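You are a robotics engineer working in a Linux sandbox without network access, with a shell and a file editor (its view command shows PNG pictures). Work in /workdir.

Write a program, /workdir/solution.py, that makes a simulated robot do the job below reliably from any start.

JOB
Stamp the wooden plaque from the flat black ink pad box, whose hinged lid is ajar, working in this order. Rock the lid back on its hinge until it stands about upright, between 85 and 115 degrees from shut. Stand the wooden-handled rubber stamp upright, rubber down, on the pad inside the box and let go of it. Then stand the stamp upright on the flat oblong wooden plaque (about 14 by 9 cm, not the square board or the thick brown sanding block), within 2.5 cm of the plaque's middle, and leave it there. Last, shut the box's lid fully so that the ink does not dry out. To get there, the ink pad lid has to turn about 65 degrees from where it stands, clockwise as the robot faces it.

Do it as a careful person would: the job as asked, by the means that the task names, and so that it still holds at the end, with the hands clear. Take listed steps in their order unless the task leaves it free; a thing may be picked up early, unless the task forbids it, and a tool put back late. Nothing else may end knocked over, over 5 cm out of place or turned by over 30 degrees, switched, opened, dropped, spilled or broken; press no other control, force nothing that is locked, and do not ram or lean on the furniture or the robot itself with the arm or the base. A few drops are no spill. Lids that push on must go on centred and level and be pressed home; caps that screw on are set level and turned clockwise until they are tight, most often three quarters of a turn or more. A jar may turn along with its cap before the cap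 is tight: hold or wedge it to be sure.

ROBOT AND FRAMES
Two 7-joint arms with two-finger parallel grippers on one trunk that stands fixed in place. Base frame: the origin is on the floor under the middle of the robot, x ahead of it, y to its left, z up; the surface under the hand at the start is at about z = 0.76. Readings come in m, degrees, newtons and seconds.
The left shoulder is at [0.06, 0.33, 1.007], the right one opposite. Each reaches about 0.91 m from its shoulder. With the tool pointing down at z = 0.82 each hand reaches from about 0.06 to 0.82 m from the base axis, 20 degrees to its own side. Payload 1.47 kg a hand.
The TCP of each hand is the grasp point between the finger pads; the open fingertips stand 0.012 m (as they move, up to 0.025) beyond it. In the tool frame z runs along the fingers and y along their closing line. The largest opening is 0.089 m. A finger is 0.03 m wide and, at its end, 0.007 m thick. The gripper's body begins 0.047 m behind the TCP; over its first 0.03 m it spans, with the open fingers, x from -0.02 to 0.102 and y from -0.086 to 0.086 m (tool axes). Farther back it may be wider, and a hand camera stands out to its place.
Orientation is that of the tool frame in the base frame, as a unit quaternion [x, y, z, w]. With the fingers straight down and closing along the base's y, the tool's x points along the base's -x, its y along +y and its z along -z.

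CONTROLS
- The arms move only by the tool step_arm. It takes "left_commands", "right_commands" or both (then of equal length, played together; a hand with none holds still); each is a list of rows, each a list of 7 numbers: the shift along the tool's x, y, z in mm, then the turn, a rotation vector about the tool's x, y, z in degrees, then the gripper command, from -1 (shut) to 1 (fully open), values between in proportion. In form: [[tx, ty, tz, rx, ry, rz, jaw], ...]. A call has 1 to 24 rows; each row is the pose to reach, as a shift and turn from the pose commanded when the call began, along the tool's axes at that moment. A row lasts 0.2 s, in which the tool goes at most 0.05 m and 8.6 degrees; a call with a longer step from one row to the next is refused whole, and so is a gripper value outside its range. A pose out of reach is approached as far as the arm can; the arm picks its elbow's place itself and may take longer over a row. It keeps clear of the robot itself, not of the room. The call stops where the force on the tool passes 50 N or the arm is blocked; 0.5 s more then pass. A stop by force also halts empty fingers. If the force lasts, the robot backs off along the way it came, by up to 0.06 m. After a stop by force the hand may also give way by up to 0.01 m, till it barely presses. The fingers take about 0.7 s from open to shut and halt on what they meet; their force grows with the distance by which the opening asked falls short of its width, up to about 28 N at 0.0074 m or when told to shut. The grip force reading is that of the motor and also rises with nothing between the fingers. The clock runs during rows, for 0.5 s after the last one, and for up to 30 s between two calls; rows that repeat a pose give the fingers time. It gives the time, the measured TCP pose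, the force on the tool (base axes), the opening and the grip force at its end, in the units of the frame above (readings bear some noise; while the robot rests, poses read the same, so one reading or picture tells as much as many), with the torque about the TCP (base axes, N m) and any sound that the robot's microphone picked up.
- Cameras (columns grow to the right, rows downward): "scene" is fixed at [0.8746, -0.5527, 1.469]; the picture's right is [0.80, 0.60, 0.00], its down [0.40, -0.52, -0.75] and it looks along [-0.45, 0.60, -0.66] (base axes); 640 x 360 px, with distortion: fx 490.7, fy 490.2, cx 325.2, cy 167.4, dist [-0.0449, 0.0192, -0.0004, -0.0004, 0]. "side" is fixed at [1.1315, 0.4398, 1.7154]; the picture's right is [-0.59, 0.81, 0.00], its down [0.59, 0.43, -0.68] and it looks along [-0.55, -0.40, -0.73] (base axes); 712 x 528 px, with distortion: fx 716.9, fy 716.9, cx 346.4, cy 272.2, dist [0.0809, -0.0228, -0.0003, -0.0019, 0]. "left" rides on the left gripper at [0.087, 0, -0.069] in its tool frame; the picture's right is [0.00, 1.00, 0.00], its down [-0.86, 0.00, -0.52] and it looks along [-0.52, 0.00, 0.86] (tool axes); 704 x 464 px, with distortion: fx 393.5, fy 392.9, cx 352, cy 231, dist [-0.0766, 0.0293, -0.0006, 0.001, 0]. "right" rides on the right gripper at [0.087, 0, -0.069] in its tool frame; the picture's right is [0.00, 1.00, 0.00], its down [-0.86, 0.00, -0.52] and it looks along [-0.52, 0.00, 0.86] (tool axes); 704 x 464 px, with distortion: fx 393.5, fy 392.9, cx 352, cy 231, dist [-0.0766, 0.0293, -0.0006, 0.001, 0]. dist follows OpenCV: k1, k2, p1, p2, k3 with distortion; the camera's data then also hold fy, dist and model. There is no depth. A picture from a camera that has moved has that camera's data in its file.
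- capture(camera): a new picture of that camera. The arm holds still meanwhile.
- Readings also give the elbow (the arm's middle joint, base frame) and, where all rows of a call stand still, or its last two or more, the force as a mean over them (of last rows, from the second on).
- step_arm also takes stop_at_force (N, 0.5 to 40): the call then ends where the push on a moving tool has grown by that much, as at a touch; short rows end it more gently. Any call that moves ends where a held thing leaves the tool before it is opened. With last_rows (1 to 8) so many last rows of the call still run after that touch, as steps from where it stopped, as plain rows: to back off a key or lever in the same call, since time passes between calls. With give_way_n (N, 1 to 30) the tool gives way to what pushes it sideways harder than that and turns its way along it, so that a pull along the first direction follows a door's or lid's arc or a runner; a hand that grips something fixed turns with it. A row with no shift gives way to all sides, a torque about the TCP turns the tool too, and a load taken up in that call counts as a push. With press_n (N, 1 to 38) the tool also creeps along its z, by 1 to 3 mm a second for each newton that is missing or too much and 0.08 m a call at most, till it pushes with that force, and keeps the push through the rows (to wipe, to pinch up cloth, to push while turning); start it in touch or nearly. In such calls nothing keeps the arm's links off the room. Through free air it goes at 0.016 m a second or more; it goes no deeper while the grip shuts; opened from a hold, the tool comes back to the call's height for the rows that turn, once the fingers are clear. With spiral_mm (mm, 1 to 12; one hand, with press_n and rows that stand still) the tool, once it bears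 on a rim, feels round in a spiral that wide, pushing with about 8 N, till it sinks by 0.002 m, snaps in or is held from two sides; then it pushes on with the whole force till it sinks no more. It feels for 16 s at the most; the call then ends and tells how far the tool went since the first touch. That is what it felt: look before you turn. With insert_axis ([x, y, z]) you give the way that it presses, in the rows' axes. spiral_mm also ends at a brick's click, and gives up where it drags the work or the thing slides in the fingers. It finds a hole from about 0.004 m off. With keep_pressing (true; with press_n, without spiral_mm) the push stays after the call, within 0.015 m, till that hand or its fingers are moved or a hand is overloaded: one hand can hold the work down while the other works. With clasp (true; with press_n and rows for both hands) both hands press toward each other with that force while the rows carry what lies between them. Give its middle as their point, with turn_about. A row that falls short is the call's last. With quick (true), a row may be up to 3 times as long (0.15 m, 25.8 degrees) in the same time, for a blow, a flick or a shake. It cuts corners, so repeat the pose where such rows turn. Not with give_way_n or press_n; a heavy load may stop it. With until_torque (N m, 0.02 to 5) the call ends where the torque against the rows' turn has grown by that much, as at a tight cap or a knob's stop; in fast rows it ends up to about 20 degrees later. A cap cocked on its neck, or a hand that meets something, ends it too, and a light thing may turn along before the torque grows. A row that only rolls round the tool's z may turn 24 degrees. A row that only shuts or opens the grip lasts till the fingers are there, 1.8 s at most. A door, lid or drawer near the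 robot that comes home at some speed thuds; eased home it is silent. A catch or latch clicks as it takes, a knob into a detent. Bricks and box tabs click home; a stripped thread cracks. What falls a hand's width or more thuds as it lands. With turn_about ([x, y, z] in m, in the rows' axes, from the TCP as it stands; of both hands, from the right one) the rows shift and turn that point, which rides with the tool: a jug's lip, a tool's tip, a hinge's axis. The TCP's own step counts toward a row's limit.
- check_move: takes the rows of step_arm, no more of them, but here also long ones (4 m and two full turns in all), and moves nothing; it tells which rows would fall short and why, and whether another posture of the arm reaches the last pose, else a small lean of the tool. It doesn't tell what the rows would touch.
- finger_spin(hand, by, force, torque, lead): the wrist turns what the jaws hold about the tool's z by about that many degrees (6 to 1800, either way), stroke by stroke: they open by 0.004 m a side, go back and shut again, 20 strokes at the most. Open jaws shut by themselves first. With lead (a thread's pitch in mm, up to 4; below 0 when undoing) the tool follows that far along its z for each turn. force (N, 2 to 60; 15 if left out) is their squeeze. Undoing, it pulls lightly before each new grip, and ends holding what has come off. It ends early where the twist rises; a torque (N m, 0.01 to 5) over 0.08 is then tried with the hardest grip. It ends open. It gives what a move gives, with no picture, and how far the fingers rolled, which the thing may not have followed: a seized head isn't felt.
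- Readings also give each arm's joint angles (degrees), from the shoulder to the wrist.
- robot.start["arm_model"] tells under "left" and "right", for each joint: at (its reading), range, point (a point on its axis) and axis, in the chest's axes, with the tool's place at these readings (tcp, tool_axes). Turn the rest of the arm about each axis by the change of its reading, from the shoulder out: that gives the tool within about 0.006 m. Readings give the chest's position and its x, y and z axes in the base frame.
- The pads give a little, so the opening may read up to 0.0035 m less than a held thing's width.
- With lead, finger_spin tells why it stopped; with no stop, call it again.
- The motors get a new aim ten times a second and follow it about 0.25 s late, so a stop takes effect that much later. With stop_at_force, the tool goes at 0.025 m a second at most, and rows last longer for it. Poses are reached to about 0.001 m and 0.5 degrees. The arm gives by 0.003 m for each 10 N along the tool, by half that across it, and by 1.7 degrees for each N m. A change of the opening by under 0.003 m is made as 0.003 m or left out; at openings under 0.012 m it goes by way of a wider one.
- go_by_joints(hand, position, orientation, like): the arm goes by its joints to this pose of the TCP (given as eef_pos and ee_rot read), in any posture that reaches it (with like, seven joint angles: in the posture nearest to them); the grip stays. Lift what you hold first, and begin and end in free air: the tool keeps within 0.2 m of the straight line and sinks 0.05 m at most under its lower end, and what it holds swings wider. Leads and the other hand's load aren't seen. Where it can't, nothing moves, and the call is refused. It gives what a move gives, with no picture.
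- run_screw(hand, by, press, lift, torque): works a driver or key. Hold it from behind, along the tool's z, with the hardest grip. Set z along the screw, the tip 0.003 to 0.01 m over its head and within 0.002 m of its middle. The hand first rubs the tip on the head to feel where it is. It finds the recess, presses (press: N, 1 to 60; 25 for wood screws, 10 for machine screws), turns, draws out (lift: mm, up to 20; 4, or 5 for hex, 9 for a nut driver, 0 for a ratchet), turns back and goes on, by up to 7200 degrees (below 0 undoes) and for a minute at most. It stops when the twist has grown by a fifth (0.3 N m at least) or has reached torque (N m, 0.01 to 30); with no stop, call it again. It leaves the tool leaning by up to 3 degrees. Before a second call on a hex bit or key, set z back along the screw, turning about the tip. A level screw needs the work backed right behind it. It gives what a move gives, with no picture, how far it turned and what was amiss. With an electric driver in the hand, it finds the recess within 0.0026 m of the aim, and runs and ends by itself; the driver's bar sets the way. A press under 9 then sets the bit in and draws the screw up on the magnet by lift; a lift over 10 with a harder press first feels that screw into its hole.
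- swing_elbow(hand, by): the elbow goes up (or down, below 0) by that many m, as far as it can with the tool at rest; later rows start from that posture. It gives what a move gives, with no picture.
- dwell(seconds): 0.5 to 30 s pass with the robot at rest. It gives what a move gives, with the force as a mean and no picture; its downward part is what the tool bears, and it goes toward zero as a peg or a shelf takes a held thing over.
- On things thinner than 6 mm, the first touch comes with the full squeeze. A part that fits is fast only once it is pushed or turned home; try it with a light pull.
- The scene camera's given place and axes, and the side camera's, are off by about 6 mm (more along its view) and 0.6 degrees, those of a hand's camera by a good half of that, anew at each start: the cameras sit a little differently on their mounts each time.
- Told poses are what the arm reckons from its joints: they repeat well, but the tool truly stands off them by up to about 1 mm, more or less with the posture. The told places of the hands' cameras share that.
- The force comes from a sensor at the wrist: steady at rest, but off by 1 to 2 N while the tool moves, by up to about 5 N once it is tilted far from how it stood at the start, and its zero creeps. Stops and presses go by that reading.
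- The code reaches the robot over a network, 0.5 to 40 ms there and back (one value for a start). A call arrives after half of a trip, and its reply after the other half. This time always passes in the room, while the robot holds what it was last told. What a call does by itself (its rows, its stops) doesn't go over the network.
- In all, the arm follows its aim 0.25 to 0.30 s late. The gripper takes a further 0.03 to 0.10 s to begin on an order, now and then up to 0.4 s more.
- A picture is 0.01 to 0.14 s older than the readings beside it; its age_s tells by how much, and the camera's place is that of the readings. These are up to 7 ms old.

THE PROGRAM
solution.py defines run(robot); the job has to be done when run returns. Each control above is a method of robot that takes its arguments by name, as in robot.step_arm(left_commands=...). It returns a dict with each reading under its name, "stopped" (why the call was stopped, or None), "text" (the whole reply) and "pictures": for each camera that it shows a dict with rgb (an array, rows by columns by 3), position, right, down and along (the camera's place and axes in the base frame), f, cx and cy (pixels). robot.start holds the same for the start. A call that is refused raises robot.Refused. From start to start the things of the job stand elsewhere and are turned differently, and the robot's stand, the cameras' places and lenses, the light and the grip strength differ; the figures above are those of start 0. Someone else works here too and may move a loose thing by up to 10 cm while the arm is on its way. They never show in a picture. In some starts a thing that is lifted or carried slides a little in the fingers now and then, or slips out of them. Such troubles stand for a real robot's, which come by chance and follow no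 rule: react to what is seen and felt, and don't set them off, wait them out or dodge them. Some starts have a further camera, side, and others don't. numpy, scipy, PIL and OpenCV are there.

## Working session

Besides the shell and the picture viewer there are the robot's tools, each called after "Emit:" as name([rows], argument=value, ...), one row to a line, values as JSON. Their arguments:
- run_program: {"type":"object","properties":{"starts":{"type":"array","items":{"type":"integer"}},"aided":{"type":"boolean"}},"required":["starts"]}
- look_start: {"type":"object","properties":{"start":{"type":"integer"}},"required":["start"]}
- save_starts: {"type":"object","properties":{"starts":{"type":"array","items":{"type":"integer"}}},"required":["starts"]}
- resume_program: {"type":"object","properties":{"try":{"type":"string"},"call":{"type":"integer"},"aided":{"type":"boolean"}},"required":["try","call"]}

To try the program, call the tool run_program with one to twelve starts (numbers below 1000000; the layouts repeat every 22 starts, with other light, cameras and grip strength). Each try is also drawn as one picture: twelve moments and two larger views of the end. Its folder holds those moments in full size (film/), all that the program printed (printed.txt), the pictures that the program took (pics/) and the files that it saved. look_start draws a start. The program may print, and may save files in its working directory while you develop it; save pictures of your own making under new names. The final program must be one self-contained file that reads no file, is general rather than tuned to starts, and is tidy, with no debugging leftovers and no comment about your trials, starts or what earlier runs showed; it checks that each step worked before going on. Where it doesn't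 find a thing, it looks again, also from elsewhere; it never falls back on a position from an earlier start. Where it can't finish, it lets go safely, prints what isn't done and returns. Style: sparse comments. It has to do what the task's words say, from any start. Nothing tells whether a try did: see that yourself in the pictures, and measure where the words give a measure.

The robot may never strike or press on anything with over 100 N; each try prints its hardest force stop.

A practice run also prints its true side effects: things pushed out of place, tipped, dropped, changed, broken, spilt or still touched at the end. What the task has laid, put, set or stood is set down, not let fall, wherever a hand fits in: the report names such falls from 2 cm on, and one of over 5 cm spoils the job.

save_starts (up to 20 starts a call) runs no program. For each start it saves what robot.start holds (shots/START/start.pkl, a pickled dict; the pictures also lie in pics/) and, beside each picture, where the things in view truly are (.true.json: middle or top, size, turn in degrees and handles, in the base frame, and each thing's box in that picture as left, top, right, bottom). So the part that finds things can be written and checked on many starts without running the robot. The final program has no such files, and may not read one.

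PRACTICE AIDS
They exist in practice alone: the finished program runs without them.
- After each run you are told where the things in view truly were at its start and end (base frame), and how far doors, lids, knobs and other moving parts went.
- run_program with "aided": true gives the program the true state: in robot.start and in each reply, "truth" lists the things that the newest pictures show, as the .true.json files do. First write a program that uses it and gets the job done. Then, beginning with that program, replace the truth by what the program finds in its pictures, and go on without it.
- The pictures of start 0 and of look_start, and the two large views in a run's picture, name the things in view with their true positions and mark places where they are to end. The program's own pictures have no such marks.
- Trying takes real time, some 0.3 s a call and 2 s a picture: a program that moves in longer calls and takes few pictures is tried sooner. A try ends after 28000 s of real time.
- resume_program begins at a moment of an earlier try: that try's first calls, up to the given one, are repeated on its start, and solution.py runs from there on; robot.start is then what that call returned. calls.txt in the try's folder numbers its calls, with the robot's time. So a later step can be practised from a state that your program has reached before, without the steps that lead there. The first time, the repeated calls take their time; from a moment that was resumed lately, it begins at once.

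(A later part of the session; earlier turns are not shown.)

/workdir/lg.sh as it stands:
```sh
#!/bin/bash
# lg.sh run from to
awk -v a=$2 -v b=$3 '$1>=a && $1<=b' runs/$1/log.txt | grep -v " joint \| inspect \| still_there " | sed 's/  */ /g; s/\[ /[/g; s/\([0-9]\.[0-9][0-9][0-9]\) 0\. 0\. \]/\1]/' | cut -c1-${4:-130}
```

Emit:
run_program(starts=[113,115,116,118,119,121,122,123,124,126,127,128], aided=true)

```text
start 113: the program ran to its end; ended at 316 s after 176 calls; force stops 0; side effects: none; picture: runs/010_start113/film.png
truly, at the start (base frame, m): ink pad lid middle [0.428, -0.21, 0.797], turned to 34.8 degrees (shut 0.0, open 180.0); rubber stamp middle [0.445, 0.204, 0.794], turned -90.0 degrees; ink pad middle [0.43, -0.202, 0.767], turned 171.0 degrees; wooden plaque top [0.65, 0.07, 0.774], turned 0.0 degrees; paint brush middle [0.4, -0.4, 0.767], turned 0.0 degrees; wooden plaque middle [0.65, 0.07, 0.767], turned 0.0 degrees; small wooden block middle [0.6, 0.19, 0.765], turned -12.0 degrees; square base board middle [0.4, -0.5, 0.766], turned 0.0 degrees; spring clamp middle [0.632, -0.454, 0.773], turned 21.0 degrees; index card middle [0.635, -0.356, 0.76], turned 0.0 degrees; small wooden block middle [0.638, 0.225, 0.765], turned 8.0 degrees; stir stick middle [0.638, -0.278, 0.761], turned 14.0 degrees; small wooden block middle [0.695, 0.185, 0.765], turned 30.0 degrees; small wooden block middle [0.605, 0.295, 0.765], turned 80.0 degrees; battery candle button middle [0.776, 0.15, 0.778], slid to -0.0 (shut 0.0, open 0.003); wooden finial middle [0.69, 0.29, 0.785], turned 0.0 degrees
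truly, at the end (base frame, m): ink pad lid middle [0.43, -0.201, 0.777], turned to -0.0 degrees (shut 0.0, open 180.0); rubber stamp middle [0.65, 0.07, 0.808], turned 0.0 degrees; ink pad middle [0.43, -0.202, 0.767], turned 171.0 degrees; wooden plaque top [0.65, 0.07, 0.774], turned 0.0 degrees; candle holder middle [0.599, 0.623, 0.822], turned 0.0 degrees; square base board middle [0.4, -0.5, 0.766], turned 0.0 degrees; wooden slat middle [0.45, 0.669, 0.773], turned 101.0 degrees; paint brush middle [0.4, -0.4, 0.767], turned 0.0 degrees; adhesive tube cap middle [0.337, 0.697, 0.779], turned -9.0 degrees; round glass plate middle [0.601, 0.62, 0.762], turned 0.0 degrees; spring clamp middle [0.632, -0.454, 0.773], turned 21.0 degrees; pencil middle [0.65, -0.58, 0.764], turned 12.0 degrees; craft adhesive tube middle [0.346, 0.759, 0.771], turned -9.0 degrees; index card middle [0.635, -0.356, 0.76], turned 0.0 degrees; wooden slat middle [0.635, 0.765, 0.773], turned -5.0 degrees; wooden slat middle [0.621, 0.787, 0.773], turned -5.0 degrees
truly, parts that move: ink pad lid turns from 0 (shut) to 180 (open) degrees: 34.8 at the start, -0 to 101.1 on the way, -0 at the end; battery candle button slides from 0 (shut) to 3 (open) mm: -0 at the start, -0 to -0 on the way, -0 at the end
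calls 176 pics 34 sim 316 cpu 73 ['47:the lid does not stand upright']

start 115: the program ran to its end; ended at 529 s after 298 calls; force stops 0; side effects: ink pad was pushed out of place; picture: runs/010_start115/film.png
truly, at the start (base frame, m): ink pad lid middle [0.635, -0.007, 0.797], turned to 34.8 degrees (shut 0.0, open 180.0); rubber stamp middle [0.645, 0.174, 0.794], turned -90.0 degrees; ink pad middle [0.627, -0.008, 0.767], turned -86.0 degrees; wooden plaque top [0.8, -0.03, 0.774], turned 0.0 degrees; small wooden block middle [0.755, 0.195, 0.765], turned 80.0 degrees; small wooden block middle [0.75, 0.09, 0.765], turned -12.0 degrees; small wooden block middle [0.788, 0.125, 0.765], turned 8.0 degrees; paint brush middle [0.55, -0.5, 0.767], turned 0.0 degrees; wooden slat middle [0.6, 0.569, 0.773], turned 101.0 degrees; wooden finial middle [0.84, 0.19, 0.785], turned 0.0 degrees; adhesive tube cap middle [0.487, 0.597, 0.779], turned -9.0 degrees; candle holder middle [0.749, 0.523, 0.822], turned 0.0 degrees
truly, at the end (base frame, m): ink pad lid middle [0.516, -0.069, 0.777], turned to -0.0 degrees (shut 0.0, open 180.0); rubber stamp middle [0.799, -0.03, 0.808], turned 30.0 degrees; ink pad middle [0.517, -0.069, 0.767], turned -99.0 degrees; wooden plaque top [0.8, -0.03, 0.774], turned 0.0 degrees; adhesive tube cap middle [0.487, 0.597, 0.779], turned -9.0 degrees; craft adhesive tube middle [0.496, 0.659, 0.771], turned -9.0 degrees; square base board middle [0.55, -0.6, 0.766], turned 0.0 degrees; paint brush middle [0.55, -0.5, 0.767], turned 0.0 degrees; wooden slat middle [0.6, 0.569, 0.773], turned 101.0 degrees; candle holder middle [0.749, 0.523, 0.822], turned 0.0 degrees; round glass plate middle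 [0.751, 0.52, 0.762], turned 0.0 degrees; spring clamp middle [0.782, -0.554, 0.773], turned 21.0 degrees; wooden slat middle [0.771, 0.687, 0.773], turned -5.0 degrees; wooden slat middle [0.785, 0.665, 0.773], turned -5.0 degrees; index card middle [0.785, -0.456, 0.76], turned 0.0 degrees
truly, parts that move: ink pad lid turns from 0 (shut) to 180 (open) degrees: 34.8 at the start, -0 to 154.5 on the way, -0 at the end; battery candle button slides from 0 (shut) to 3 (open) mm: -0 at the start, -0 to -0 on the way, -0 at the end
calls 298 pics 65 sim 529 cpu 100 ['51:the stamp is not held by its knob', '91:the stamp is no longer where it was', '234:the ink pad box is no longer where it was', '260:the lid is not shut']

start 116: the program ran to its end; ended at 318 s after 157 calls; force stops 0; side effects: none; picture: runs/010_start116/film.png
truly, at the start (base frame, m): ink pad lid middle [0.563, -0.398, 0.797], turned to 34.8 degrees (shut 0.0, open 180.0); rubber stamp middle [0.629, 0.152, 0.794], turned -90.0 degrees; ink pad middle [0.559, -0.391, 0.767], turned -150.0 degrees; wooden plaque top [0.75, -0.03, 0.774], turned 0.0 degrees; paint brush middle [0.5, -0.5, 0.767], turned 0.0 degrees; square base board middle [0.5, -0.6, 0.766], turned 0.0 degrees; small wooden block middle [0.7, 0.09, 0.765], turned -12.0 degrees; wooden plaque middle [0.75, -0.03, 0.767], turned 0.0 degrees; index card middle [0.735, -0.456, 0.76], turned 0.0 degrees; spring clamp middle [0.732, -0.554, 0.773], turned 21.0 degrees; stir stick middle [0.738, -0.378, 0.761], turned 14.0 degrees; small wooden block middle [0.738, 0.125, 0.765], turned 8.0 degrees; small wooden block middle [0.705, 0.195, 0.765], turned 80.0 degrees; small wooden block middle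 [0.795, 0.085, 0.765], turned 30.0 degrees; wooden finial middle [0.79, 0.19, 0.785], turned 0.0 degrees; pencil middle [0.75, -0.68, 0.764], turned 12.0 degrees
truly, at the end (base frame, m): ink pad lid middle [0.58, -0.412, 0.777], turned to -0.0 degrees (shut 0.0, open 180.0); rubber stamp middle [0.75, -0.029, 0.808], turned -60.0 degrees; ink pad middle [0.58, -0.413, 0.767], turned -154.0 degrees; wooden plaque top [0.75, -0.03, 0.774], turned 0.0 degrees; adhesive tube cap middle [0.437, 0.597, 0.779], turned -9.0 degrees; square base board middle [0.5, -0.6, 0.766], turned 0.0 degrees; wooden slat middle [0.55, 0.569, 0.773], turned 101.0 degrees; paint brush middle [0.5, -0.5, 0.767], turned 0.0 degrees; craft adhesive tube middle [0.446, 0.659, 0.771], turned -9.0 degrees; candle holder middle [0.699, 0.523, 0.822], turned 0.0 degrees; round glass plate middle [0.701, 0.52, 0.762], turned 0.0 degrees; spring clamp middle [0.732, -0.554, 0.773], turned 21.0 degrees; wooden slat middle [0.721, 0.687, 0.773], turned -5.0 degrees; wooden slat middle [0.735, 0.665, 0.773], turned -5.0 degrees; index card middle [0.735, -0.456, 0.76], turned 0.0 degrees; pencil middle [0.75, -0.68, 0.764], turned 12.0 degrees
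truly, parts that move: ink pad lid turns from 0 (shut) to 180 (open) degrees: 34.8 at the start, -0 to 99.2 on the way, -0 at the end; battery candle button slides from 0 (shut) to 3 (open) mm: -0 at the start, -0 to -0 on the way, -0 at the end
calls 157 pics 34 sim 318 cpu 78 ['29:the ink pad box is no longer where it was']

start 118: the program ran to its end; ended at 274 s after 138 calls; force stops 0; side effects: none; picture: runs/010_start118/film.png
truly, at the start (base frame, m): ink pad lid middle [0.449, -0.04, 0.797], turned to 34.8 degrees (shut 0.0, open 180.0); rubber stamp middle [0.439, 0.091, 0.794], turned -90.0 degrees; ink pad middle [0.449, -0.032, 0.767], turned -178.0 degrees; wooden plaque top [0.7, -0.08, 0.774], turned 0.0 degrees; small wooden block middle [0.655, 0.145, 0.765], turned 80.0 degrees; small wooden block middle [0.65, 0.04, 0.765], turned -12.0 degrees; wooden plaque middle [0.7, -0.08, 0.767], turned 0.0 degrees; small wooden block middle [0.688, 0.075, 0.765], turned 8.0 degrees; wooden finial middle [0.74, 0.14, 0.785], turned 0.0 degrees; candle holder middle [0.649, 0.473, 0.822], turned 0.0 degrees; wooden slat middle [0.5, 0.519, 0.773], turned 101.0 degrees; adhesive tube cap middle [0.387, 0.547, 0.779], turned -9.0 degrees; stir stick middle [0.688, -0.428, 0.761], turned 14.0 degrees; small wooden block middle [0.745, 0.035, 0.765], turned 30.0 degrees; round glass plate middle [0.651, 0.47, 0.762], turned 0.0 degrees; paint brush middle [0.45, -0.55, 0.767], turned 0.0 degrees
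truly, at the end (base frame, m): ink pad lid middle [0.45, -0.032, 0.777], turned to -0.0 degrees (shut 0.0, open 180.0); rubber stamp middle [0.699, -0.08, 0.808], turned 180.0 degrees; ink pad middle [0.45, -0.033, 0.767], turned -178.0 degrees; wooden plaque top [0.7, -0.08, 0.774], turned 0.0 degrees; adhesive tube cap middle [0.387, 0.547, 0.779], turned -9.0 degrees; paint brush middle [0.45, -0.55, 0.767], turned 0.0 degrees; wooden slat middle [0.5, 0.519, 0.773], turned 101.0 degrees; craft adhesive tube middle [0.396, 0.609, 0.771], turned -9.0 degrees; square base board middle [0.45, -0.65, 0.766], turned 0.0 degrees; candle holder middle [0.649, 0.473, 0.822], turned 0.0 degrees; round glass plate middle [0.651, 0.47, 0.762], turned 0.0 degrees; wooden slat middle [0.671, 0.637, 0.773], turned -5.0 degrees; spring clamp middle [0.682, -0.604, 0.773], turned 21.0 degrees; wooden slat middle [0.685, 0.615, 0.773], turned -5.0 degrees; index card middle [0.685, -0.506, 0.76], turned 0.0 degrees; stir stick middle [0.688, -0.428, 0.761], turned 14.0 degrees
truly, parts that move: ink pad lid turns from 0 (shut) to 180 (open) degrees: 34.8 at the start, -0 to 97.7 on the way, -0 at the end; battery candle button slides from 0 (shut) to 3 (open) mm: -0 at the start, -0 to -0 on the way, -0 at the end
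calls 138 pics 30 sim 274 cpu 66 []

start 119: the program ran to its end; ended at 294 s after 153 calls; force stops 0; side effects: none; picture: runs/010_start119/film.png
truly, at the start (base frame, m): ink pad lid middle [0.591, -0.102, 0.797], turned to 34.8 degrees (shut 0.0, open 180.0); rubber stamp middle [0.541, 0.187, 0.794], turned -90.0 degrees; ink pad middle [0.586, -0.108, 0.767], turned -37.0 degrees; wooden plaque top [0.75, 0.02, 0.774], turned 0.0 degrees; paint brush middle [0.5, -0.45, 0.767], turned 0.0 degrees; stir stick middle [0.738, -0.328, 0.761], turned 14.0 degrees; square base board middle [0.5, -0.55, 0.766], turned 0.0 degrees; index card middle [0.735, -0.406, 0.76], turned 0.0 degrees; spring clamp middle [0.732, -0.504, 0.773], turned 21.0 degrees; small wooden block middle [0.7, 0.14, 0.765], turned -12.0 degrees; small wooden block middle [0.705, 0.245, 0.765], turned 80.0 degrees; small wooden block middle [0.738, 0.175, 0.765], turned 8.0 degrees; wooden plaque middle [0.75, 0.02, 0.767], turned 0.0 degrees; lid middle [0.895, -0.17, 0.832], turned -90.0 degrees; small wooden block middle [0.795, 0.135, 0.765], turned 30.0 degrees; wooden finial middle [0.79, 0.24, 0.785], turned 0.0 degrees
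truly, at the end (base frame, m): ink pad lid middle [0.585, -0.109, 0.777], turned to -0.0 degrees (shut 0.0, open 180.0); rubber stamp middle [0.739, 0.024, 0.808], turned -62.0 degrees; ink pad middle [0.586, -0.108, 0.767], turned -37.0 degrees; wooden plaque top [0.75, 0.025, 0.774], turned 1.0 degrees; adhesive tube cap middle [0.437, 0.647, 0.779], turned -9.0 degrees; square base board middle [0.5, -0.55, 0.766], turned 0.0 degrees; wooden slat middle [0.55, 0.619, 0.773], turned 101.0 degrees; paint brush middle [0.5, -0.45, 0.767], turned 0.0 degrees; craft adhesive tube middle [0.446, 0.709, 0.771], turned -9.0 degrees; candle holder middle [0.699, 0.573, 0.822], turned 0.0 degrees; round glass plate middle [0.701, 0.57, 0.762], turned 0.0 degrees; spring clamp middle [0.732, -0.504, 0.773], turned 21.0 degrees; pencil middle [0.75, -0.63, 0.764], turned 12.0 degrees; wooden slat middle [0.735, 0.715, 0.773], turned -5.0 degrees; wooden slat middle [0.721, 0.737, 0.773], turned -5.0 degrees; index card middle [0.735, -0.406, 0.76], turned 0.0 degrees
truly, parts that move: ink pad lid turns from 0 (shut) to 180 (open) degrees: 34.8 at the start, -0 to 98.4 on the way, -0 at the end; battery candle button slides from 0 (shut) to 3 (open) mm: -0 at the start, -0 to -0 on the way, -0 at the end
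calls 153 pics 34 sim 294 cpu 81 []

start 121: the program ran to its end; ended at 273 s after 127 calls; force stops 0; side effects: none; picture: runs/010_start121/film.png
truly, at the start (base frame, m): ink pad lid middle [0.445, 0.094, 0.797], turned to 34.8 degrees (shut 0.0, open 180.0); rubber stamp middle [0.632, 0.174, 0.794], turned -90.0 degrees; ink pad middle [0.437, 0.097, 0.767], turned -110.0 degrees; wooden plaque top [0.75, 0.02, 0.774], turned 0.0 degrees; wooden plaque middle [0.75, 0.02, 0.767], turned 0.0 degrees; small wooden block middle [0.705, 0.245, 0.765], turned 80.0 degrees; wooden finial middle [0.79, 0.24, 0.785], turned 0.0 degrees; small wooden block middle [0.7, 0.14, 0.765], turned -12.0 degrees; small wooden block middle [0.738, 0.175, 0.765], turned 8.0 degrees; candle holder middle [0.699, 0.573, 0.822], turned 0.0 degrees; lid middle [0.895, -0.17, 0.832], turned -90.0 degrees; stir stick middle [0.738, -0.328, 0.761], turned 14.0 degrees; chalk paint jar middle [0.895, -0.17, 0.798], turned -90.0 degrees; wooden slat middle [0.55, 0.619, 0.773], turned 101.0 degrees; round glass plate middle [0.701, 0.57, 0.762], turned 0.0 degrees; sanding block middle [0.898, -0.035, 0.775], turned 64.0 degrees
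truly, at the end (base frame, m): ink pad lid middle [0.437, 0.097, 0.777], turned to -0.0 degrees (shut 0.0, open 180.0); rubber stamp middle [0.75, 0.02, 0.808], turned -135.0 degrees; ink pad middle [0.438, 0.097, 0.767], turned -110.0 degrees; wooden plaque top [0.75, 0.02, 0.774], turned 0.0 degrees; adhesive tube cap middle [0.437, 0.647, 0.779], turned -9.0 degrees; square base board middle [0.5, -0.55, 0.766], turned 0.0 degrees; wooden slat middle [0.55, 0.619, 0.773], turned 101.0 degrees; paint brush middle [0.5, -0.45, 0.767], turned 0.0 degrees; craft adhesive tube middle [0.446, 0.709, 0.771], turned -9.0 degrees; candle holder middle [0.699, 0.573, 0.822], turned 0.0 degrees; round glass plate middle [0.701, 0.57, 0.762], turned 0.0 degrees; spring clamp middle [0.732, -0.504, 0.773], turned 21.0 degrees; pencil middle [0.75, -0.63, 0.764], turned 12.0 degrees; index card middle [0.735, -0.406, 0.76], turned 0.0 degrees; wooden slat middle [0.735, 0.715, 0.773], turned -5.0 degrees; wooden slat middle [0.721, 0.737, 0.773], turned -5.0 degrees
truly, parts that move: ink pad lid turns from 0 (shut) to 180 (open) degrees: 34.8 at the start, -0 to 100.5 on the way, -0 at the end; battery candle button slides from 0 (shut) to 3 (open) mm: -0 at the start, -0 to -0 on the way, -0 at the end
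calls 127 pics 29 sim 273 cpu 77 []

start 122: the program ran to its end; ended at 276 s after 134 calls; force stops 0; side effects: none; picture: runs/010_start122/film.png
truly, at the start (base frame, m): ink pad lid middle [0.601, -0.235, 0.797], turned to 34.8 degrees (shut 0.0, open 180.0); rubber stamp middle [0.575, 0.216, 0.794], turned -90.0 degrees; ink pad middle [0.593, -0.234, 0.767], turned -99.0 degrees; wooden plaque top [0.75, 0.07, 0.774], turned 0.0 degrees; paint brush middle [0.5, -0.4, 0.767], turned 0.0 degrees; square base board middle [0.5, -0.5, 0.766], turned 0.0 degrees; spring clamp middle [0.732, -0.454, 0.773], turned 21.0 degrees; index card middle [0.735, -0.356, 0.76], turned 0.0 degrees; stir stick middle [0.738, -0.278, 0.761], turned 14.0 degrees; pencil middle [0.75, -0.58, 0.764], turned 12.0 degrees; small wooden block middle [0.7, 0.19, 0.765], turned -12.0 degrees; wooden plaque middle [0.75, 0.07, 0.767], turned 0.0 degrees; small wooden block middle [0.738, 0.225, 0.765], turned 8.0 degrees; small wooden block middle [0.705, 0.295, 0.765], turned 80.0 degrees
truly, at the end (base frame, m): ink pad lid middle [0.593, -0.234, 0.777], turned to -0.0 degrees (shut 0.0, open 180.0); rubber stamp middle [0.751, 0.07, 0.808], turned -135.0 degrees; ink pad middle [0.594, -0.234, 0.767], turned -99.0 degrees; wooden plaque top [0.75, 0.07, 0.774], turned 0.0 degrees; square base board middle [0.5, -0.5, 0.766], turned 0.0 degrees; adhesive tube cap middle [0.437, 0.697, 0.779], turned -9.0 degrees; wooden slat middle [0.55, 0.669, 0.773], turned 101.0 degrees; paint brush middle [0.5, -0.4, 0.767], turned 0.0 degrees; craft adhesive tube middle [0.446, 0.759, 0.771], turned -9.0 degrees; candle holder middle [0.699, 0.623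, 0.822], turned 0.0 degrees; round glass plate middle [0.701, 0.62, 0.762], turned 0.0 degrees; spring clamp middle [0.732, -0.454, 0.773], turned 21.0 degrees; pencil middle [0.75, -0.58, 0.764], turned 12.0 degrees; index card middle [0.735, -0.356, 0.76], turned 0.0 degrees; wooden slat middle [0.735, 0.765, 0.773], turned -5.0 degrees; wooden slat middle [0.721, 0.787, 0.773], turned -5.0 degrees
truly, parts that move: ink pad lid turns from 0 (shut) to 180 (open) degrees: 34.8 at the start, -0 to 99.5 on the way, -0 at the end; battery candle button slides from 0 (shut) to 3 (open) mm: -0 at the start, -0 to -0 on the way, -0 at the end
calls 134 pics 28 sim 276 cpu 65 []

start 123: the program ran to its end; ended at 272 s after 138 calls; force stops 0; side effects: none; picture: runs/010_start123/film.png
truly, at the start (base frame, m): ink pad lid middle [0.484, -0.396, 0.797], turned to 34.8 degrees (shut 0.0, open 180.0); rubber stamp middle [0.569, 0.114, 0.794], turned -90.0 degrees; ink pad middle [0.477, -0.399, 0.767], turned -66.0 degrees; wooden plaque top [0.7, -0.08, 0.774], turned 0.0 degrees; paint brush middle [0.45, -0.55, 0.767], turned 0.0 degrees; square base board middle [0.45, -0.65, 0.766], turned 0.0 degrees; index card middle [0.685, -0.506, 0.76], turned 0.0 degrees; spring clamp middle [0.682, -0.604, 0.773], turned 21.0 degrees; stir stick middle [0.688, -0.428, 0.761], turned 14.0 degrees; small wooden block middle [0.65, 0.04, 0.765], turned -12.0 degrees; wooden plaque middle [0.7, -0.08, 0.767], turned 0.0 degrees; small wooden block middle [0.688, 0.075, 0.765], turned 8.0 degrees; small wooden block middle [0.655, 0.145, 0.765], turned 80.0 degrees
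truly, at the end (base frame, m): ink pad lid middle [0.478, -0.399, 0.777], turned to -0.0 degrees (shut 0.0, open 180.0); rubber stamp middle [0.699, -0.078, 0.808], turned -30.0 degrees; ink pad middle [0.48, -0.398, 0.767], turned -66.0 degrees; wooden plaque top [0.7, -0.08, 0.774], turned 0.0 degrees; adhesive tube cap middle [0.387, 0.547, 0.779], turned -9.0 degrees; wooden slat middle [0.5, 0.519, 0.773], turned 101.0 degrees; paint brush middle [0.45, -0.55, 0.767], turned 0.0 degrees; craft adhesive tube middle [0.396, 0.609, 0.771], turned -9.0 degrees; square base board middle [0.45, -0.65, 0.766], turned 0.0 degrees; candle holder middle [0.649, 0.473, 0.822], turned 0.0 degrees; round glass plate middle [0.651, 0.47, 0.762], turned 0.0 degrees; wooden slat middle [0.671, 0.637, 0.773], turned -5.0 degrees; wooden slat middle [0.685, 0.615, 0.773], turned -5.0 degrees; index card middle [0.685, -0.506, 0.76], turned 0.0 degrees; stir stick middle [0.688, -0.428, 0.761], turned 14.0 degrees
truly, parts that move: ink pad lid turns from 0 (shut) to 180 (open) degrees: 34.8 at the start, -0 to 96 on the way, -0 at the end; battery candle button slides from 0 (shut) to 3 (open) mm: -0 at the start, -0 to -0 on the way, -0 at the end
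calls 138 pics 32 sim 272 cpu 70 []

start 124: the program ran to its end; ended at 273 s after 140 calls; force stops 0; side effects: none; picture: runs/010_start124/film.png
truly, at the start (base frame, m): ink pad lid middle [0.456, 0.016, 0.797], turned to 34.8 degrees (shut 0.0, open 180.0); rubber stamp middle [0.643, 0.176, 0.794], turned -90.0 degrees; ink pad middle [0.457, 0.024, 0.767], turned 176.0 degrees; wooden plaque top [0.75, 0.02, 0.774], turned 0.0 degrees; small wooden block middle [0.7, 0.14, 0.765], turned -12.0 degrees; small wooden block middle [0.705, 0.245, 0.765], turned 80.0 degrees; small wooden block middle [0.738, 0.175, 0.765], turned 8.0 degrees; wooden plaque middle [0.75, 0.02, 0.767], turned 0.0 degrees; paint brush middle [0.5, -0.45, 0.767], turned 0.0 degrees; stir stick middle [0.738, -0.328, 0.761], turned 14.0 degrees; wooden finial middle [0.79, 0.24, 0.785], turned 0.0 degrees; small wooden block middle [0.795, 0.135, 0.765], turned 30.0 degrees
truly, at the end (base frame, m): ink pad lid middle [0.457, 0.024, 0.777], turned to -0.0 degrees (shut 0.0, open 180.0); rubber stamp middle [0.751, 0.019, 0.808], turned -134.0 degrees; ink pad middle [0.457, 0.023, 0.767], turned 176.0 degrees; wooden plaque top [0.75, 0.02, 0.774], turned 0.0 degrees; adhesive tube cap middle [0.437, 0.647, 0.779], turned -9.0 degrees; square base board middle [0.5, -0.55, 0.766], turned 0.0 degrees; wooden slat middle [0.55, 0.619, 0.773], turned 101.0 degrees; paint brush middle [0.5, -0.45, 0.767], turned 0.0 degrees; craft adhesive tube middle [0.446, 0.709, 0.771], turned -9.0 degrees; candle holder middle [0.699, 0.573, 0.822], turned 0.0 degrees; round glass plate middle [0.701, 0.57, 0.762], turned 0.0 degrees; index card middle [0.735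, -0.406, 0.76], turned 0.0 degrees; wooden slat middle [0.735, 0.715, 0.773], turned -5.0 degrees; wooden slat middle [0.721, 0.737, 0.773], turned -5.0 degrees
truly, parts that move: ink pad lid turns from 0 (shut) to 180 (open) degrees: 34.8 at the start, -0 to 98.8 on the way, -0 at the end; battery candle button slides from 0 (shut) to 3 (open) mm: -0 at the start, -0 to -0 on the way, -0 at the end
calls 140 pics 31 sim 273 cpu 74 []

start 126: the program ran to its end; ended at 308 s after 157 calls; force stops 0; side effects: none; picture: runs/010_start126/film.png
truly, at the start (base frame, m): ink pad lid middle [0.627, -0.028, 0.797], turned to 34.8 degrees (shut 0.0, open 180.0); rubber stamp middle [0.667, 0.184, 0.794], turned -90.0 degrees; ink pad middle [0.626, -0.02, 0.767], turned -173.0 degrees; wooden plaque top [0.8, 0.02, 0.774], turned 0.0 degrees; paint brush middle [0.55, -0.45, 0.767], turned 0.0 degrees; stir stick middle [0.788, -0.328, 0.761], turned 14.0 degrees; index card middle [0.785, -0.406, 0.76], turned 0.0 degrees; wooden plaque middle [0.8, 0.02, 0.767], turned 0.0 degrees; square base board middle [0.55, -0.55, 0.766], turned 0.0 degrees; lid middle [0.945, -0.17, 0.832], turned -90.0 degrees; small wooden block middle [0.75, 0.14, 0.765], turned -12.0 degrees; spring clamp middle [0.782, -0.504, 0.773], turned 21.0 degrees; chalk paint jar middle [0.945, -0.17, 0.798], turned -90.0 degrees; small wooden block middle [0.755, 0.245, 0.765], turned 80.0 degrees; small wooden block middle [0.788, 0.175, 0.765], turned 8.0 degrees
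truly, at the end (base frame, m): ink pad lid middle [0.627, -0.019, 0.777], turned to -0.0 degrees (shut 0.0, open 180.0); rubber stamp middle [0.801, 0.019, 0.808], turned -120.0 degrees; ink pad middle [0.627, -0.02, 0.767], turned -173.0 degrees; wooden plaque top [0.8, 0.02, 0.774], turned 0.0 degrees; adhesive tube cap middle [0.487, 0.647, 0.779], turned -9.0 degrees; square base board middle [0.55, -0.55, 0.766], turned 0.0 degrees; paint brush middle [0.55, -0.45, 0.767], turned 0.0 degrees; craft adhesive tube middle [0.496, 0.709, 0.771], turned -9.0 degrees; wooden slat middle [0.6, 0.619, 0.773], turned 101.0 degrees; candle holder middle [0.749, 0.573, 0.822], turned 0.0 degrees; round glass plate middle [0.751, 0.57, 0.762], turned 0.0 degrees
truly, parts that move: ink pad lid turns from 0 (shut) to 180 (open) degrees: 34.8 at the start, -0 to 98.5 on the way, -0 at the end; battery candle button slides from 0 (shut) to 3 (open) mm: -0 at the start, -0 to -0 on the way, -0 at the end
calls 157 pics 35 sim 308 cpu 88 []

start 127: the program ran to its end; ended at 348 s after 190 calls; force stops 0; side effects: none; picture: runs/010_start127/film.png
truly, at the start (base frame, m): ink pad lid middle [0.674, -0.279, 0.797], turned to 34.8 degrees (shut 0.0, open 180.0); rubber stamp middle [0.49, 0.13, 0.794], turned -90.0 degrees; ink pad middle [0.671, -0.272, 0.767], turned -158.0 degrees; wooden plaque top [0.75, -0.03, 0.774], turned 0.0 degrees; paint brush middle [0.5, -0.5, 0.767], turned 0.0 degrees; square base board middle [0.5, -0.6, 0.766], turned 0.0 degrees; small wooden block middle [0.7, 0.09, 0.765], turned -12.0 degrees; wooden plaque middle [0.75, -0.03, 0.767], turned 0.0 degrees; small wooden block middle [0.738, 0.125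, 0.765], turned 8.0 degrees; small wooden block middle [0.705, 0.195, 0.765], turned 80.0 degrees; index card middle [0.735, -0.456, 0.76], turned 0.0 degrees; stir stick middle [0.738, -0.378, 0.761], turned 14.0 degrees; spring clamp middle [0.732, -0.554, 0.773], turned 21.0 degrees; small wooden block middle [0.795, 0.085, 0.765], turned 30.0 degrees; wooden finial middle [0.79, 0.19, 0.785], turned 0.0 degrees
truly, at the end (base frame, m): ink pad lid middle [0.672, -0.272, 0.777], turned to -0.0 degrees (shut 0.0, open 180.0); rubber stamp middle [0.751, -0.029, 0.808], turned -30.0 degrees; ink pad middle [0.672, -0.273, 0.767], turned -158.0 degrees; wooden plaque top [0.75, -0.03, 0.774], turned 0.0 degrees; adhesive tube cap middle [0.437, 0.597, 0.779], turned -9.0 degrees; square base board middle [0.5, -0.6, 0.766], turned 0.0 degrees; paint brush middle [0.5, -0.5, 0.767], turned 0.0 degrees; wooden slat middle [0.55, 0.569, 0.773], turned 101.0 degrees; craft adhesive tube middle [0.446, 0.659, 0.771], turned -9.0 degrees; candle holder middle [0.699, 0.523, 0.822], turned 0.0 degrees; round glass plate middle [0.701, 0.52, 0.762], turned 0.0 degrees; spring clamp middle [0.732, -0.554, 0.773], turned 21.0 degrees; wooden slat middle [0.721, 0.687, 0.773], turned -5.0 degrees; wooden slat middle [0.735, 0.665, 0.773], turned -5.0 degrees; index card middle [0.735, -0.456, 0.76], turned 0.0 degrees; pencil middle [0.75, -0.68, 0.764], turned 12.0 degrees
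truly, parts that move: ink pad lid turns from 0 (shut) to 180 (open) degrees: 34.8 at the start, -0 to 99.8 on the way, -0 at the end; battery candle button slides from 0 (shut) to 3 (open) mm: -0 at the start, -0 to -0 on the way, -0 at the end
calls 190 pics 42 sim 348 cpu 77 ['54:the stamp is not held by its knob']

start 128: the program ran to its end; ended at 255 s after 123 calls; force stops 0; side effects: none; picture: runs/010_start128/film.png
truly, at the start (base frame, m): ink pad lid middle [0.451, -0.184, 0.797], turned to 34.8 degrees (shut 0.0, open 180.0); rubber stamp middle [0.49, 0.12, 0.794], turned -90.0 degrees; ink pad middle [0.445, -0.18, 0.767], turned -127.0 degrees; wooden plaque top [0.75, -0.03, 0.774], turned 0.0 degrees; small wooden block middle [0.7, 0.09, 0.765], turned -12.0 degrees; small wooden block middle [0.705, 0.195, 0.765], turned 80.0 degrees; small wooden block middle [0.738, 0.125, 0.765], turned 8.0 degrees; wooden plaque middle [0.75, -0.03, 0.767], turned 0.0 degrees; small wooden block middle [0.795, 0.085, 0.765], turned 30.0 degrees; wooden finial middle [0.79, 0.19, 0.785], turned 0.0 degrees; paint brush middle [0.5, -0.5, 0.767], turned 0.0 degrees; battery candle button middle [0.876, 0.05, 0.778], slid to -0.0 (shut 0.0, open 0.003)
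truly, at the end (base frame, m): ink pad lid middle [0.444, -0.18, 0.777], turned to -0.0 degrees (shut 0.0, open 180.0); rubber stamp middle [0.75, -0.031, 0.808], turned -135.0 degrees; ink pad middle [0.445, -0.181, 0.767], turned -127.0 degrees; wooden plaque top [0.75, -0.03, 0.774], turned 0.0 degrees; adhesive tube cap middle [0.437, 0.597, 0.779], turned -9.0 degrees; square base board middle [0.5, -0.6, 0.766], turned 0.0 degrees; paint brush middle [0.5, -0.5, 0.767], turned 0.0 degrees; wooden slat middle [0.55, 0.569, 0.773], turned 101.0 degrees; craft adhesive tube middle [0.446, 0.659, 0.771], turned -9.0 degrees; candle holder middle [0.699, 0.523, 0.822], turned 0.0 degrees; round glass plate middle [0.701, 0.52, 0.762], turned 0.0 degrees; spring clamp middle [0.732, -0.554, 0.773], turned 21.0 degrees; wooden slat middle [0.721, 0.687, 0.773], turned -5.0 degrees; wooden slat middle [0.735, 0.665, 0.773], turned -5.0 degrees; index card middle [0.735, -0.456, 0.76], turned 0.0 degrees; pencil middle [0.75, -0.68, 0.764], turned 12.0 degrees
truly, parts that move: ink pad lid turns from 0 (shut) to 180 (open) degrees: 34.8 at the start, -0 to 98.2 on the way, -0 at the end; battery candle button slides from 0 (shut) to 3 (open) mm: -0 at the start, -0 to -0 on the way, -0 at the end
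calls 123 pics 28 sim 255 cpu 76 []
```

```bash
cd /workdir && ./lg.sh 010_start115 0 300 125 | grep -v " pic " | head -150
```

```text
 0 0 survey
 10 16 open_lid
 10 16 locate Box
 10 16 candidates Box[0.625 -0.011 0.76 183.883 34.491]~4mm Box[0.78 -0.566 0.76 112.892 0. ]~565mm Box[0.951 0.167 0.76 94.1
 15 52 matches (0.985 Box[0.624 -0.008 0.76 183.664 34.587]~3mm) (0.697 Box[0.629 -0.007 0.76 3.669 40.064]~40mm)
 19 57 matches (0.954 Box[0.625 -0.008 0.76 183.892 34.028]~3mm) (0.66 Box[0.63 -0.008 0.76 4.093 69.331]~24mm)
 19 57 -> Box[0.625 -0.008 0.76 183.774 34.027]~3mm
 19 57 -> Box[0.625 -0.008 0.76 183.774 34.027]~3mm
 19 57 push_lid Box[0.625 -0.008 0.76 183.774 34.027]~3mm 1.745
 22 63 agree 0.95 Box[0.626 -0.008 0.76 183.905 34.027]~2mm
 22 63 -> Box[0.626 -0.008 0.76 183.905 34.027]~2mm
 25 68 agree 0.95 Box[0.626 -0.008 0.76 183.865 34.027]~2mm
 25 68 -> Box[0.626 -0.008 0.76 183.865 34.027]~2mm
 28 76 -> left
 28 76 locate Box
 33 83 agree 0.88 Box[0.625 -0.007 0.76 183.309 98.584]~3mm
 33 83 -> Box[0.625 -0.007 0.76 183.309 98.584]~3mm
 33 83 -> Box[0.625 -0.007 0.76 183.309 98.584]~3mm
 33 83 open_lid
 33 83 stand_stamp_on Box
 33 83 locate Stamp
 33 83 candidates Stamp[0.644 0.157 0.773 90.482 1.174 0.042]~22mm Stamp[0.606 -0.53 0.79 278.141 -1.506 92.994]~742mm Stamp[
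 37 108 matches (0.835 Stamp[0.647 0.173 0.757 89.998 0.869 0.822]~4mm) (0.814 Stamp[0.645 0.173 0.76 90.206 0.201 0.359]~1mm
 40 113 matches (0.851 Stamp[0.644 0.172 0.757 90.571 0.169 -1.218]~5mm) (0.657 Stamp[0.642 0.196 0.794 284.197 11.817 111.30
 40 113 -> Stamp[0.645 0.173 0.76 90.457 -0.351 0.295]~1mm
 40 113 -> Stamp[0.645 0.173 0.76 90.457]~1mm
 40 113 pick_up Stamp[0.645 0.173 0.76 90.457]~1mm .
 45 122 agree 0.81 Stamp[0.644 0.174 0.759 90.049 -0. 0. ]~1mm
 45 122 -> Stamp[0.644 0.174 0.76 90.049]~1mm
 47 125 agree 0.86 Stamp[0.644 0.174 0.76 89.924 -0. 0. ]~1mm
 47 125 -> Stamp[0.644 0.174 0.76 89.924]~1mm
 49 128 bring_over Box[0.625 -0.007 0.76 183.309 98.584]~3mm
 51 130 stopped stopped in row 3 (left hand): the held thing left the tool; the comman [0.619 0.133 0.858]
 51 130 !! Setback the stamp is not held by its knob
 51 130 clear_hands
 53 132 open_lid
 53 132 locate Box
 57 138 agree 0.88 Box[0.625 -0.008 0.76 183.327 98.622]~3mm
 57 138 -> Box[0.625 -0.008 0.76 183.327 98.622]~3mm
 57 138 -> Box[0.625 -0.008 0.76 183.327 98.622]~3mm
 57 138 stand_stamp_on Box
 57 138 locate Stamp
 61 142 agree 0.00 Stamp[0.619 0.133 0.76 109.913 -0.058 0.004]~95mm
 61 142 matches (0.641 Stamp[0.607 0.179 0.804 156.903 6.979 119.95 ]~76mm) (0.617 Stamp[0.619 0.192 0.773 257.766 94.098 2.1
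 65 148 matches (0.601 Stamp[0.614 0.205 0.802 177.919 -5.427 115.294]~76mm) (0.59 Stamp[0.614 0.203 0.801 178.055 -0.996 115
 69 156 by joints left
 72 156 matches (0.691 Stamp[0.614 0.178 0.798 161.153 1.889 103.694]~80mm) (0.638 Stamp[0.616 0.193 0.774 261.433 88.294 -0.
 75 162 matches (0.76 Stamp[0.617 0.192 0.78 260.96 99.738 -1.549]~49mm) (0.712 Stamp[0.618 0.191 0.774 260.591 79.38 -0.824]
 75 162 -> Stamp[0.617 0.191 0.787 259.871 101.12 -1.213]~54mm
 75 162 -> Stamp[0.617 0.191 0.787 259.871 101.12 -1.213]~54mm
 75 162 move_aside Stamp[0.617 0.191 0.787 259.871 101.12 -1.213]~54mm Box[0.625 -0.008 0.76 183.327 98.622]~3mm
 75 162 survey
 84 169 pick_up Stamp[0.617 0.191 0.787 259.871 101.12 -1.213]~54mm .
 91 182 agree 0.37 Stamp[0.613 0.192 0.788 258.249 101.12 -1.213]~54mm
 91 182 -> None
 91 182 !! Setback the stamp is no longer where it was
 91 182 clear_hands
 94 185 open_lid
 94 185 locate Box
 98 192 agree 0.74 Box[0.627 -0.008 0.76 183.466 98.25 ]~2mm
 98 192 matches (0.744 Box[0.627 -0.008 0.76 184.074 93.954]~7mm) (0.739 Box[0.627 -0.008 0.76 183.445 98.227]~2mm)
101 196 matches (1.0 Box[0.627 -0.009 0.76 184.173 98.258]~2mm) (0.594 Box[0.627 -0.009 0.76 183.963 114.991]~20mm)
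101 196 -> Box[0.627 -0.008 0.76 183.879 98.27 ]~2mm
101 196 -> Box[0.627 -0.008 0.76 183.879 98.27 ]~2mm
101 196 stand_stamp_on Box
101 196 locate Stamp
105 202 agree 0.59 Stamp[0.614 0.194 0.791 260.5 106.831 -0.663]~55mm
105 202 matches (0.71 Stamp[0.618 0.193 0.773 260.242 93.965 -1.544]~45mm) (0.667 Stamp[0.61 0.191 0.8 166.447 0.386 118.6 ]~
112 216 matches (0.653 Stamp[0.614 0.209 0.802 182.805 -3.873 115.579]~78mm) (0.626 Stamp[0.613 0.212 0.803 185.645 -6.147 11
116 222 matches (0.699 Stamp[0.614 0.178 0.798 160.537 1.859 103.771]~80mm) (0.641 Stamp[0.612 0.176 0.799 159.37 5.727 105.5
119 228 matches (0.745 Stamp[0.618 0.192 0.78 260.889 100.139 -1.384]~49mm) (0.732 Stamp[0.617 0.192 0.774 259.754 95.162 0.4
119 228 -> Stamp[0.617 0.191 0.787 257.532 100.915 2.948]~55mm
119 228 -> Stamp[0.617 0.191 0.787 257.532 100.915 2.948]~55mm
119 228 move_aside Stamp[0.617 0.191 0.787 257.532 100.915 2.948]~55mm Box[0.627 -0.008 0.76 183.879 98.27 ]~2mm
119 228 survey
127 233 pick_up Stamp[0.617 0.191 0.787 257.532 100.915 2.948]~55mm .
131 242 by joints right
135 245 agree 0.38 Stamp[0.613 0.192 0.789 255.688 100.915 2.948]~55mm
135 245 -> Stamp[0.617 0.191 0.787 257.532 100.915 2.948]~55mm
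137 248 agree 0.28 Stamp[0.623 0.191 0.787 259.408 100.915 2.948]~58mm
137 248 -> Stamp[0.617 0.191 0.787 257.532 100.915 2.948]~55mm
139 252 bring_over Spot[0.68 0.2 0.76]
142 258 MOVED ink pad [0.628, -0.008, 0.767] -86.0 [0.626, -0.004, 0.781] -88.0
143 263 MOVED ink pad [0.626, -0.004, 0.781] -88.0 [0.548, -0.051, 0.767] -76.0
143 265 -> (Spot[0.68 0.2 0.76] ([0.676 0.186 0.816] .))
143 265 set_down ([0.676 0.186 0.816] .)
146 273 stopped stopped in row 4 (right hand): the force on the tool changed by as muc [0.676 0.187 0.818]
148 276 -> right
148 276 locate Stamp
153 284 agree 0.25 Stamp[0.682 0.204 0.762 165.247 0.875 0.504]~6mm
153 284 matches (0.868 Stamp[0.685 0.21 0.758 -14.308 -0.123 1.007]~4mm) (0.827 Stamp[0.683 0.21 0.762 165.844 -0.368 0.456]~
159 296 matches (0.799 Stamp[0.683 0.209 0.756 -12.813 1.856 1.114]~6mm) (0.794 Stamp[0.683 0.207 0.756 163.288 -0.199 -1.229
159 296 -> Stamp[0.683 0.211 0.761 165.629 -0.512 -0.078]~1mm
159 296 -> Stamp[0.683 0.211 0.76 165.629]~1mm
159 296 -> Stamp[0.683 0.211 0.76 165.629]~1mm
159 296 pick_up Stamp[0.683 0.211 0.76 165.629]~1mm .
165 308 agree 0.80 Stamp[0.683 0.209 0.759 166.015 -0. 0. ]~2mm
165 308 -> Stamp[0.683 0.209 0.76 166.015]~2mm
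167 311 agree 0.81 Stamp[0.683 0.21 0.76 165.891 -0. 0. ]~1mm
167 311 -> Stamp[0.683 0.21 0.76 165.891]~1mm
169 314 bring_over Box[0.627 -0.008 0.76 183.879 98.27 ]~62mm
172 320 MOVED ink pad [0.548, -0.054, 0.767] -80.0 [0.544, -0.074, 0.767] -100.0
173 321 agree 0.02 Box[0.627 -0.008 0.76 183.712 98.27 ]~100mm
173 321 -> None
173 321 locate Box
177 323 REFUSED go_by_joints it found no way there; nothing moved
179 323 REFUSED go_by_joints it found no way there; nothing moved
182 324 agree 0.06 Box[0.628 -0.008 0.76 172.074 98.27 ]~93mm
182 324 matches (0.755 Box[0.544 -0.075 0.76 170.205 153.335]~2mm) (0.545 Box[0.609 -0.09 0.76 350.294 6.601]~38mm)
185 330 matches (0.937 Box[0.543 -0.073 0.76 170.365 151.951]~4mm) (0.796 Box[0.618 -0.084 0.76 350.542 32.216]~38mm)
185 330 -> Box[0.542 -0.074 0.76 170.259 156.285]~3mm
185 330 -> Box[0.542 -0.074 0.76 170.259 156.285]~3mm
189 339 agree 0.87 Box[0.536 -0.073 0.76 170.344 156.285]~8mm
189 339 -> Box[0.536 -0.073 0.76 170.344 156.285]~8mm
189 339 -> (Box[0.536 -0.073 0.76 170.344 156.285]~8mm ([0.536 -0.073 0.834] .))
189 339 set_down ([0.536 -0.073 0.834] .)
191 344 stopped stopped in row 18 (left hand): the force on the tool changed by as muc [0.536 -0.073 0.834]
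193 347 -> left
194 347 agree 0.80 Box[0.543 -0.075 0.76 170.226 156.285]~2mm
194 347 agree 0.82 Stamp[0.538 -0.073 0.777 80.137 -0.008 0.08 ]~4mm
194 347 stand_stamp_on Plaque
194 347 locate Plaque
194 347 candidates Plaque[0.8 -0.033 0.76 0.132]~3mm Plaque[0.569 -0.604 0.76 89.965]~633mm Plaque[0.771 -0.591 0.76 106.822]
199 354 matches (0.919 Plaque[0.799 -0.031 0.76 -0.042]~2mm) (0.547 Plaque[0.811 -0.031 0.76 -0.049]~11mm)
203 358 matches (0.793 Plaque[0.798 -0.029 0.76 -0.005]~2mm) (0.498 Plaque[0.942 -0.098 0.76 63.357]~144mm)
203 358 -> Plaque[0.799 -0.03 0.76 0.141]~2mm
203 358 -> Plaque[0.799 -0.03 0.76 0.141]~2mm
203 358 pick_up Stamp[0.538 -0.073 0.774 80.137]~2mm .
210 372 agree 0.73 Stamp[0.538 -0.072 0.781 80.367 -0. -0. ]~7mm
210 372 -> Stamp[0.538 -0.072 0.774 80.367]~1mm
212 375 agree 0.80 Stamp[0.538 -0.072 0.777 80.402 -0. 0. ]~3mm
212 375 -> Stamp[0.538 -0.072 0.774 80.402]~2mm
214 378 bring_over Plaque[0.799 -0.03 0.76 0.141]~2mm
217 383 agree 0.97 Plaque[0.8 -0.031 0.76 0.143]~1mm
217 383 -> Plaque[0.8 -0.031 0.76 0.143]~1mm
217 383 -> (Plaque[0.8 -0.031 0.76 0.143]~1mm ([0.799 -0.031 0.834] .))
217 383 set_down ([0.799 -0.031 0.834] .)
219 388 stopped stopped in row 17 (right hand): the force on the tool changed by as mu [0.799 -0.032 0.834]
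221 391 -> right
222 391 agree 0.98 Plaque[0.8 -0.03 0.76 0.087]~1mm
222 391 agree 0.71 Stamp[0.798 -0.032 0.77 29.939 -1.47 0.216]~5mm
222 391 shut_lid
222 391 locate Box
227 396 agree 1.00 Box[0.543 -0.075 0.76 170.477 154.478]~2mm
227 396 -> Box[0.543 -0.075 0.76 170.477 154.478]~2mm
227 396 -> Box[0.543 -0.075 0.76 170.477 154.478]~2mm
227 396 push_lid Box[0.543 -0.075 0.76 170.477 154.478]~2mm 0.087
231 402 agree 0.85 Box[0.542 -0.073 0.76 170.209 154.478]~2mm
231 402 -> Box[0.542 -0.073 0.76 170.209 154.478]~2mm
234 407 agree 0.38 Box[0.543 -0.073 0.76 170.136 154.478]~2mm
```

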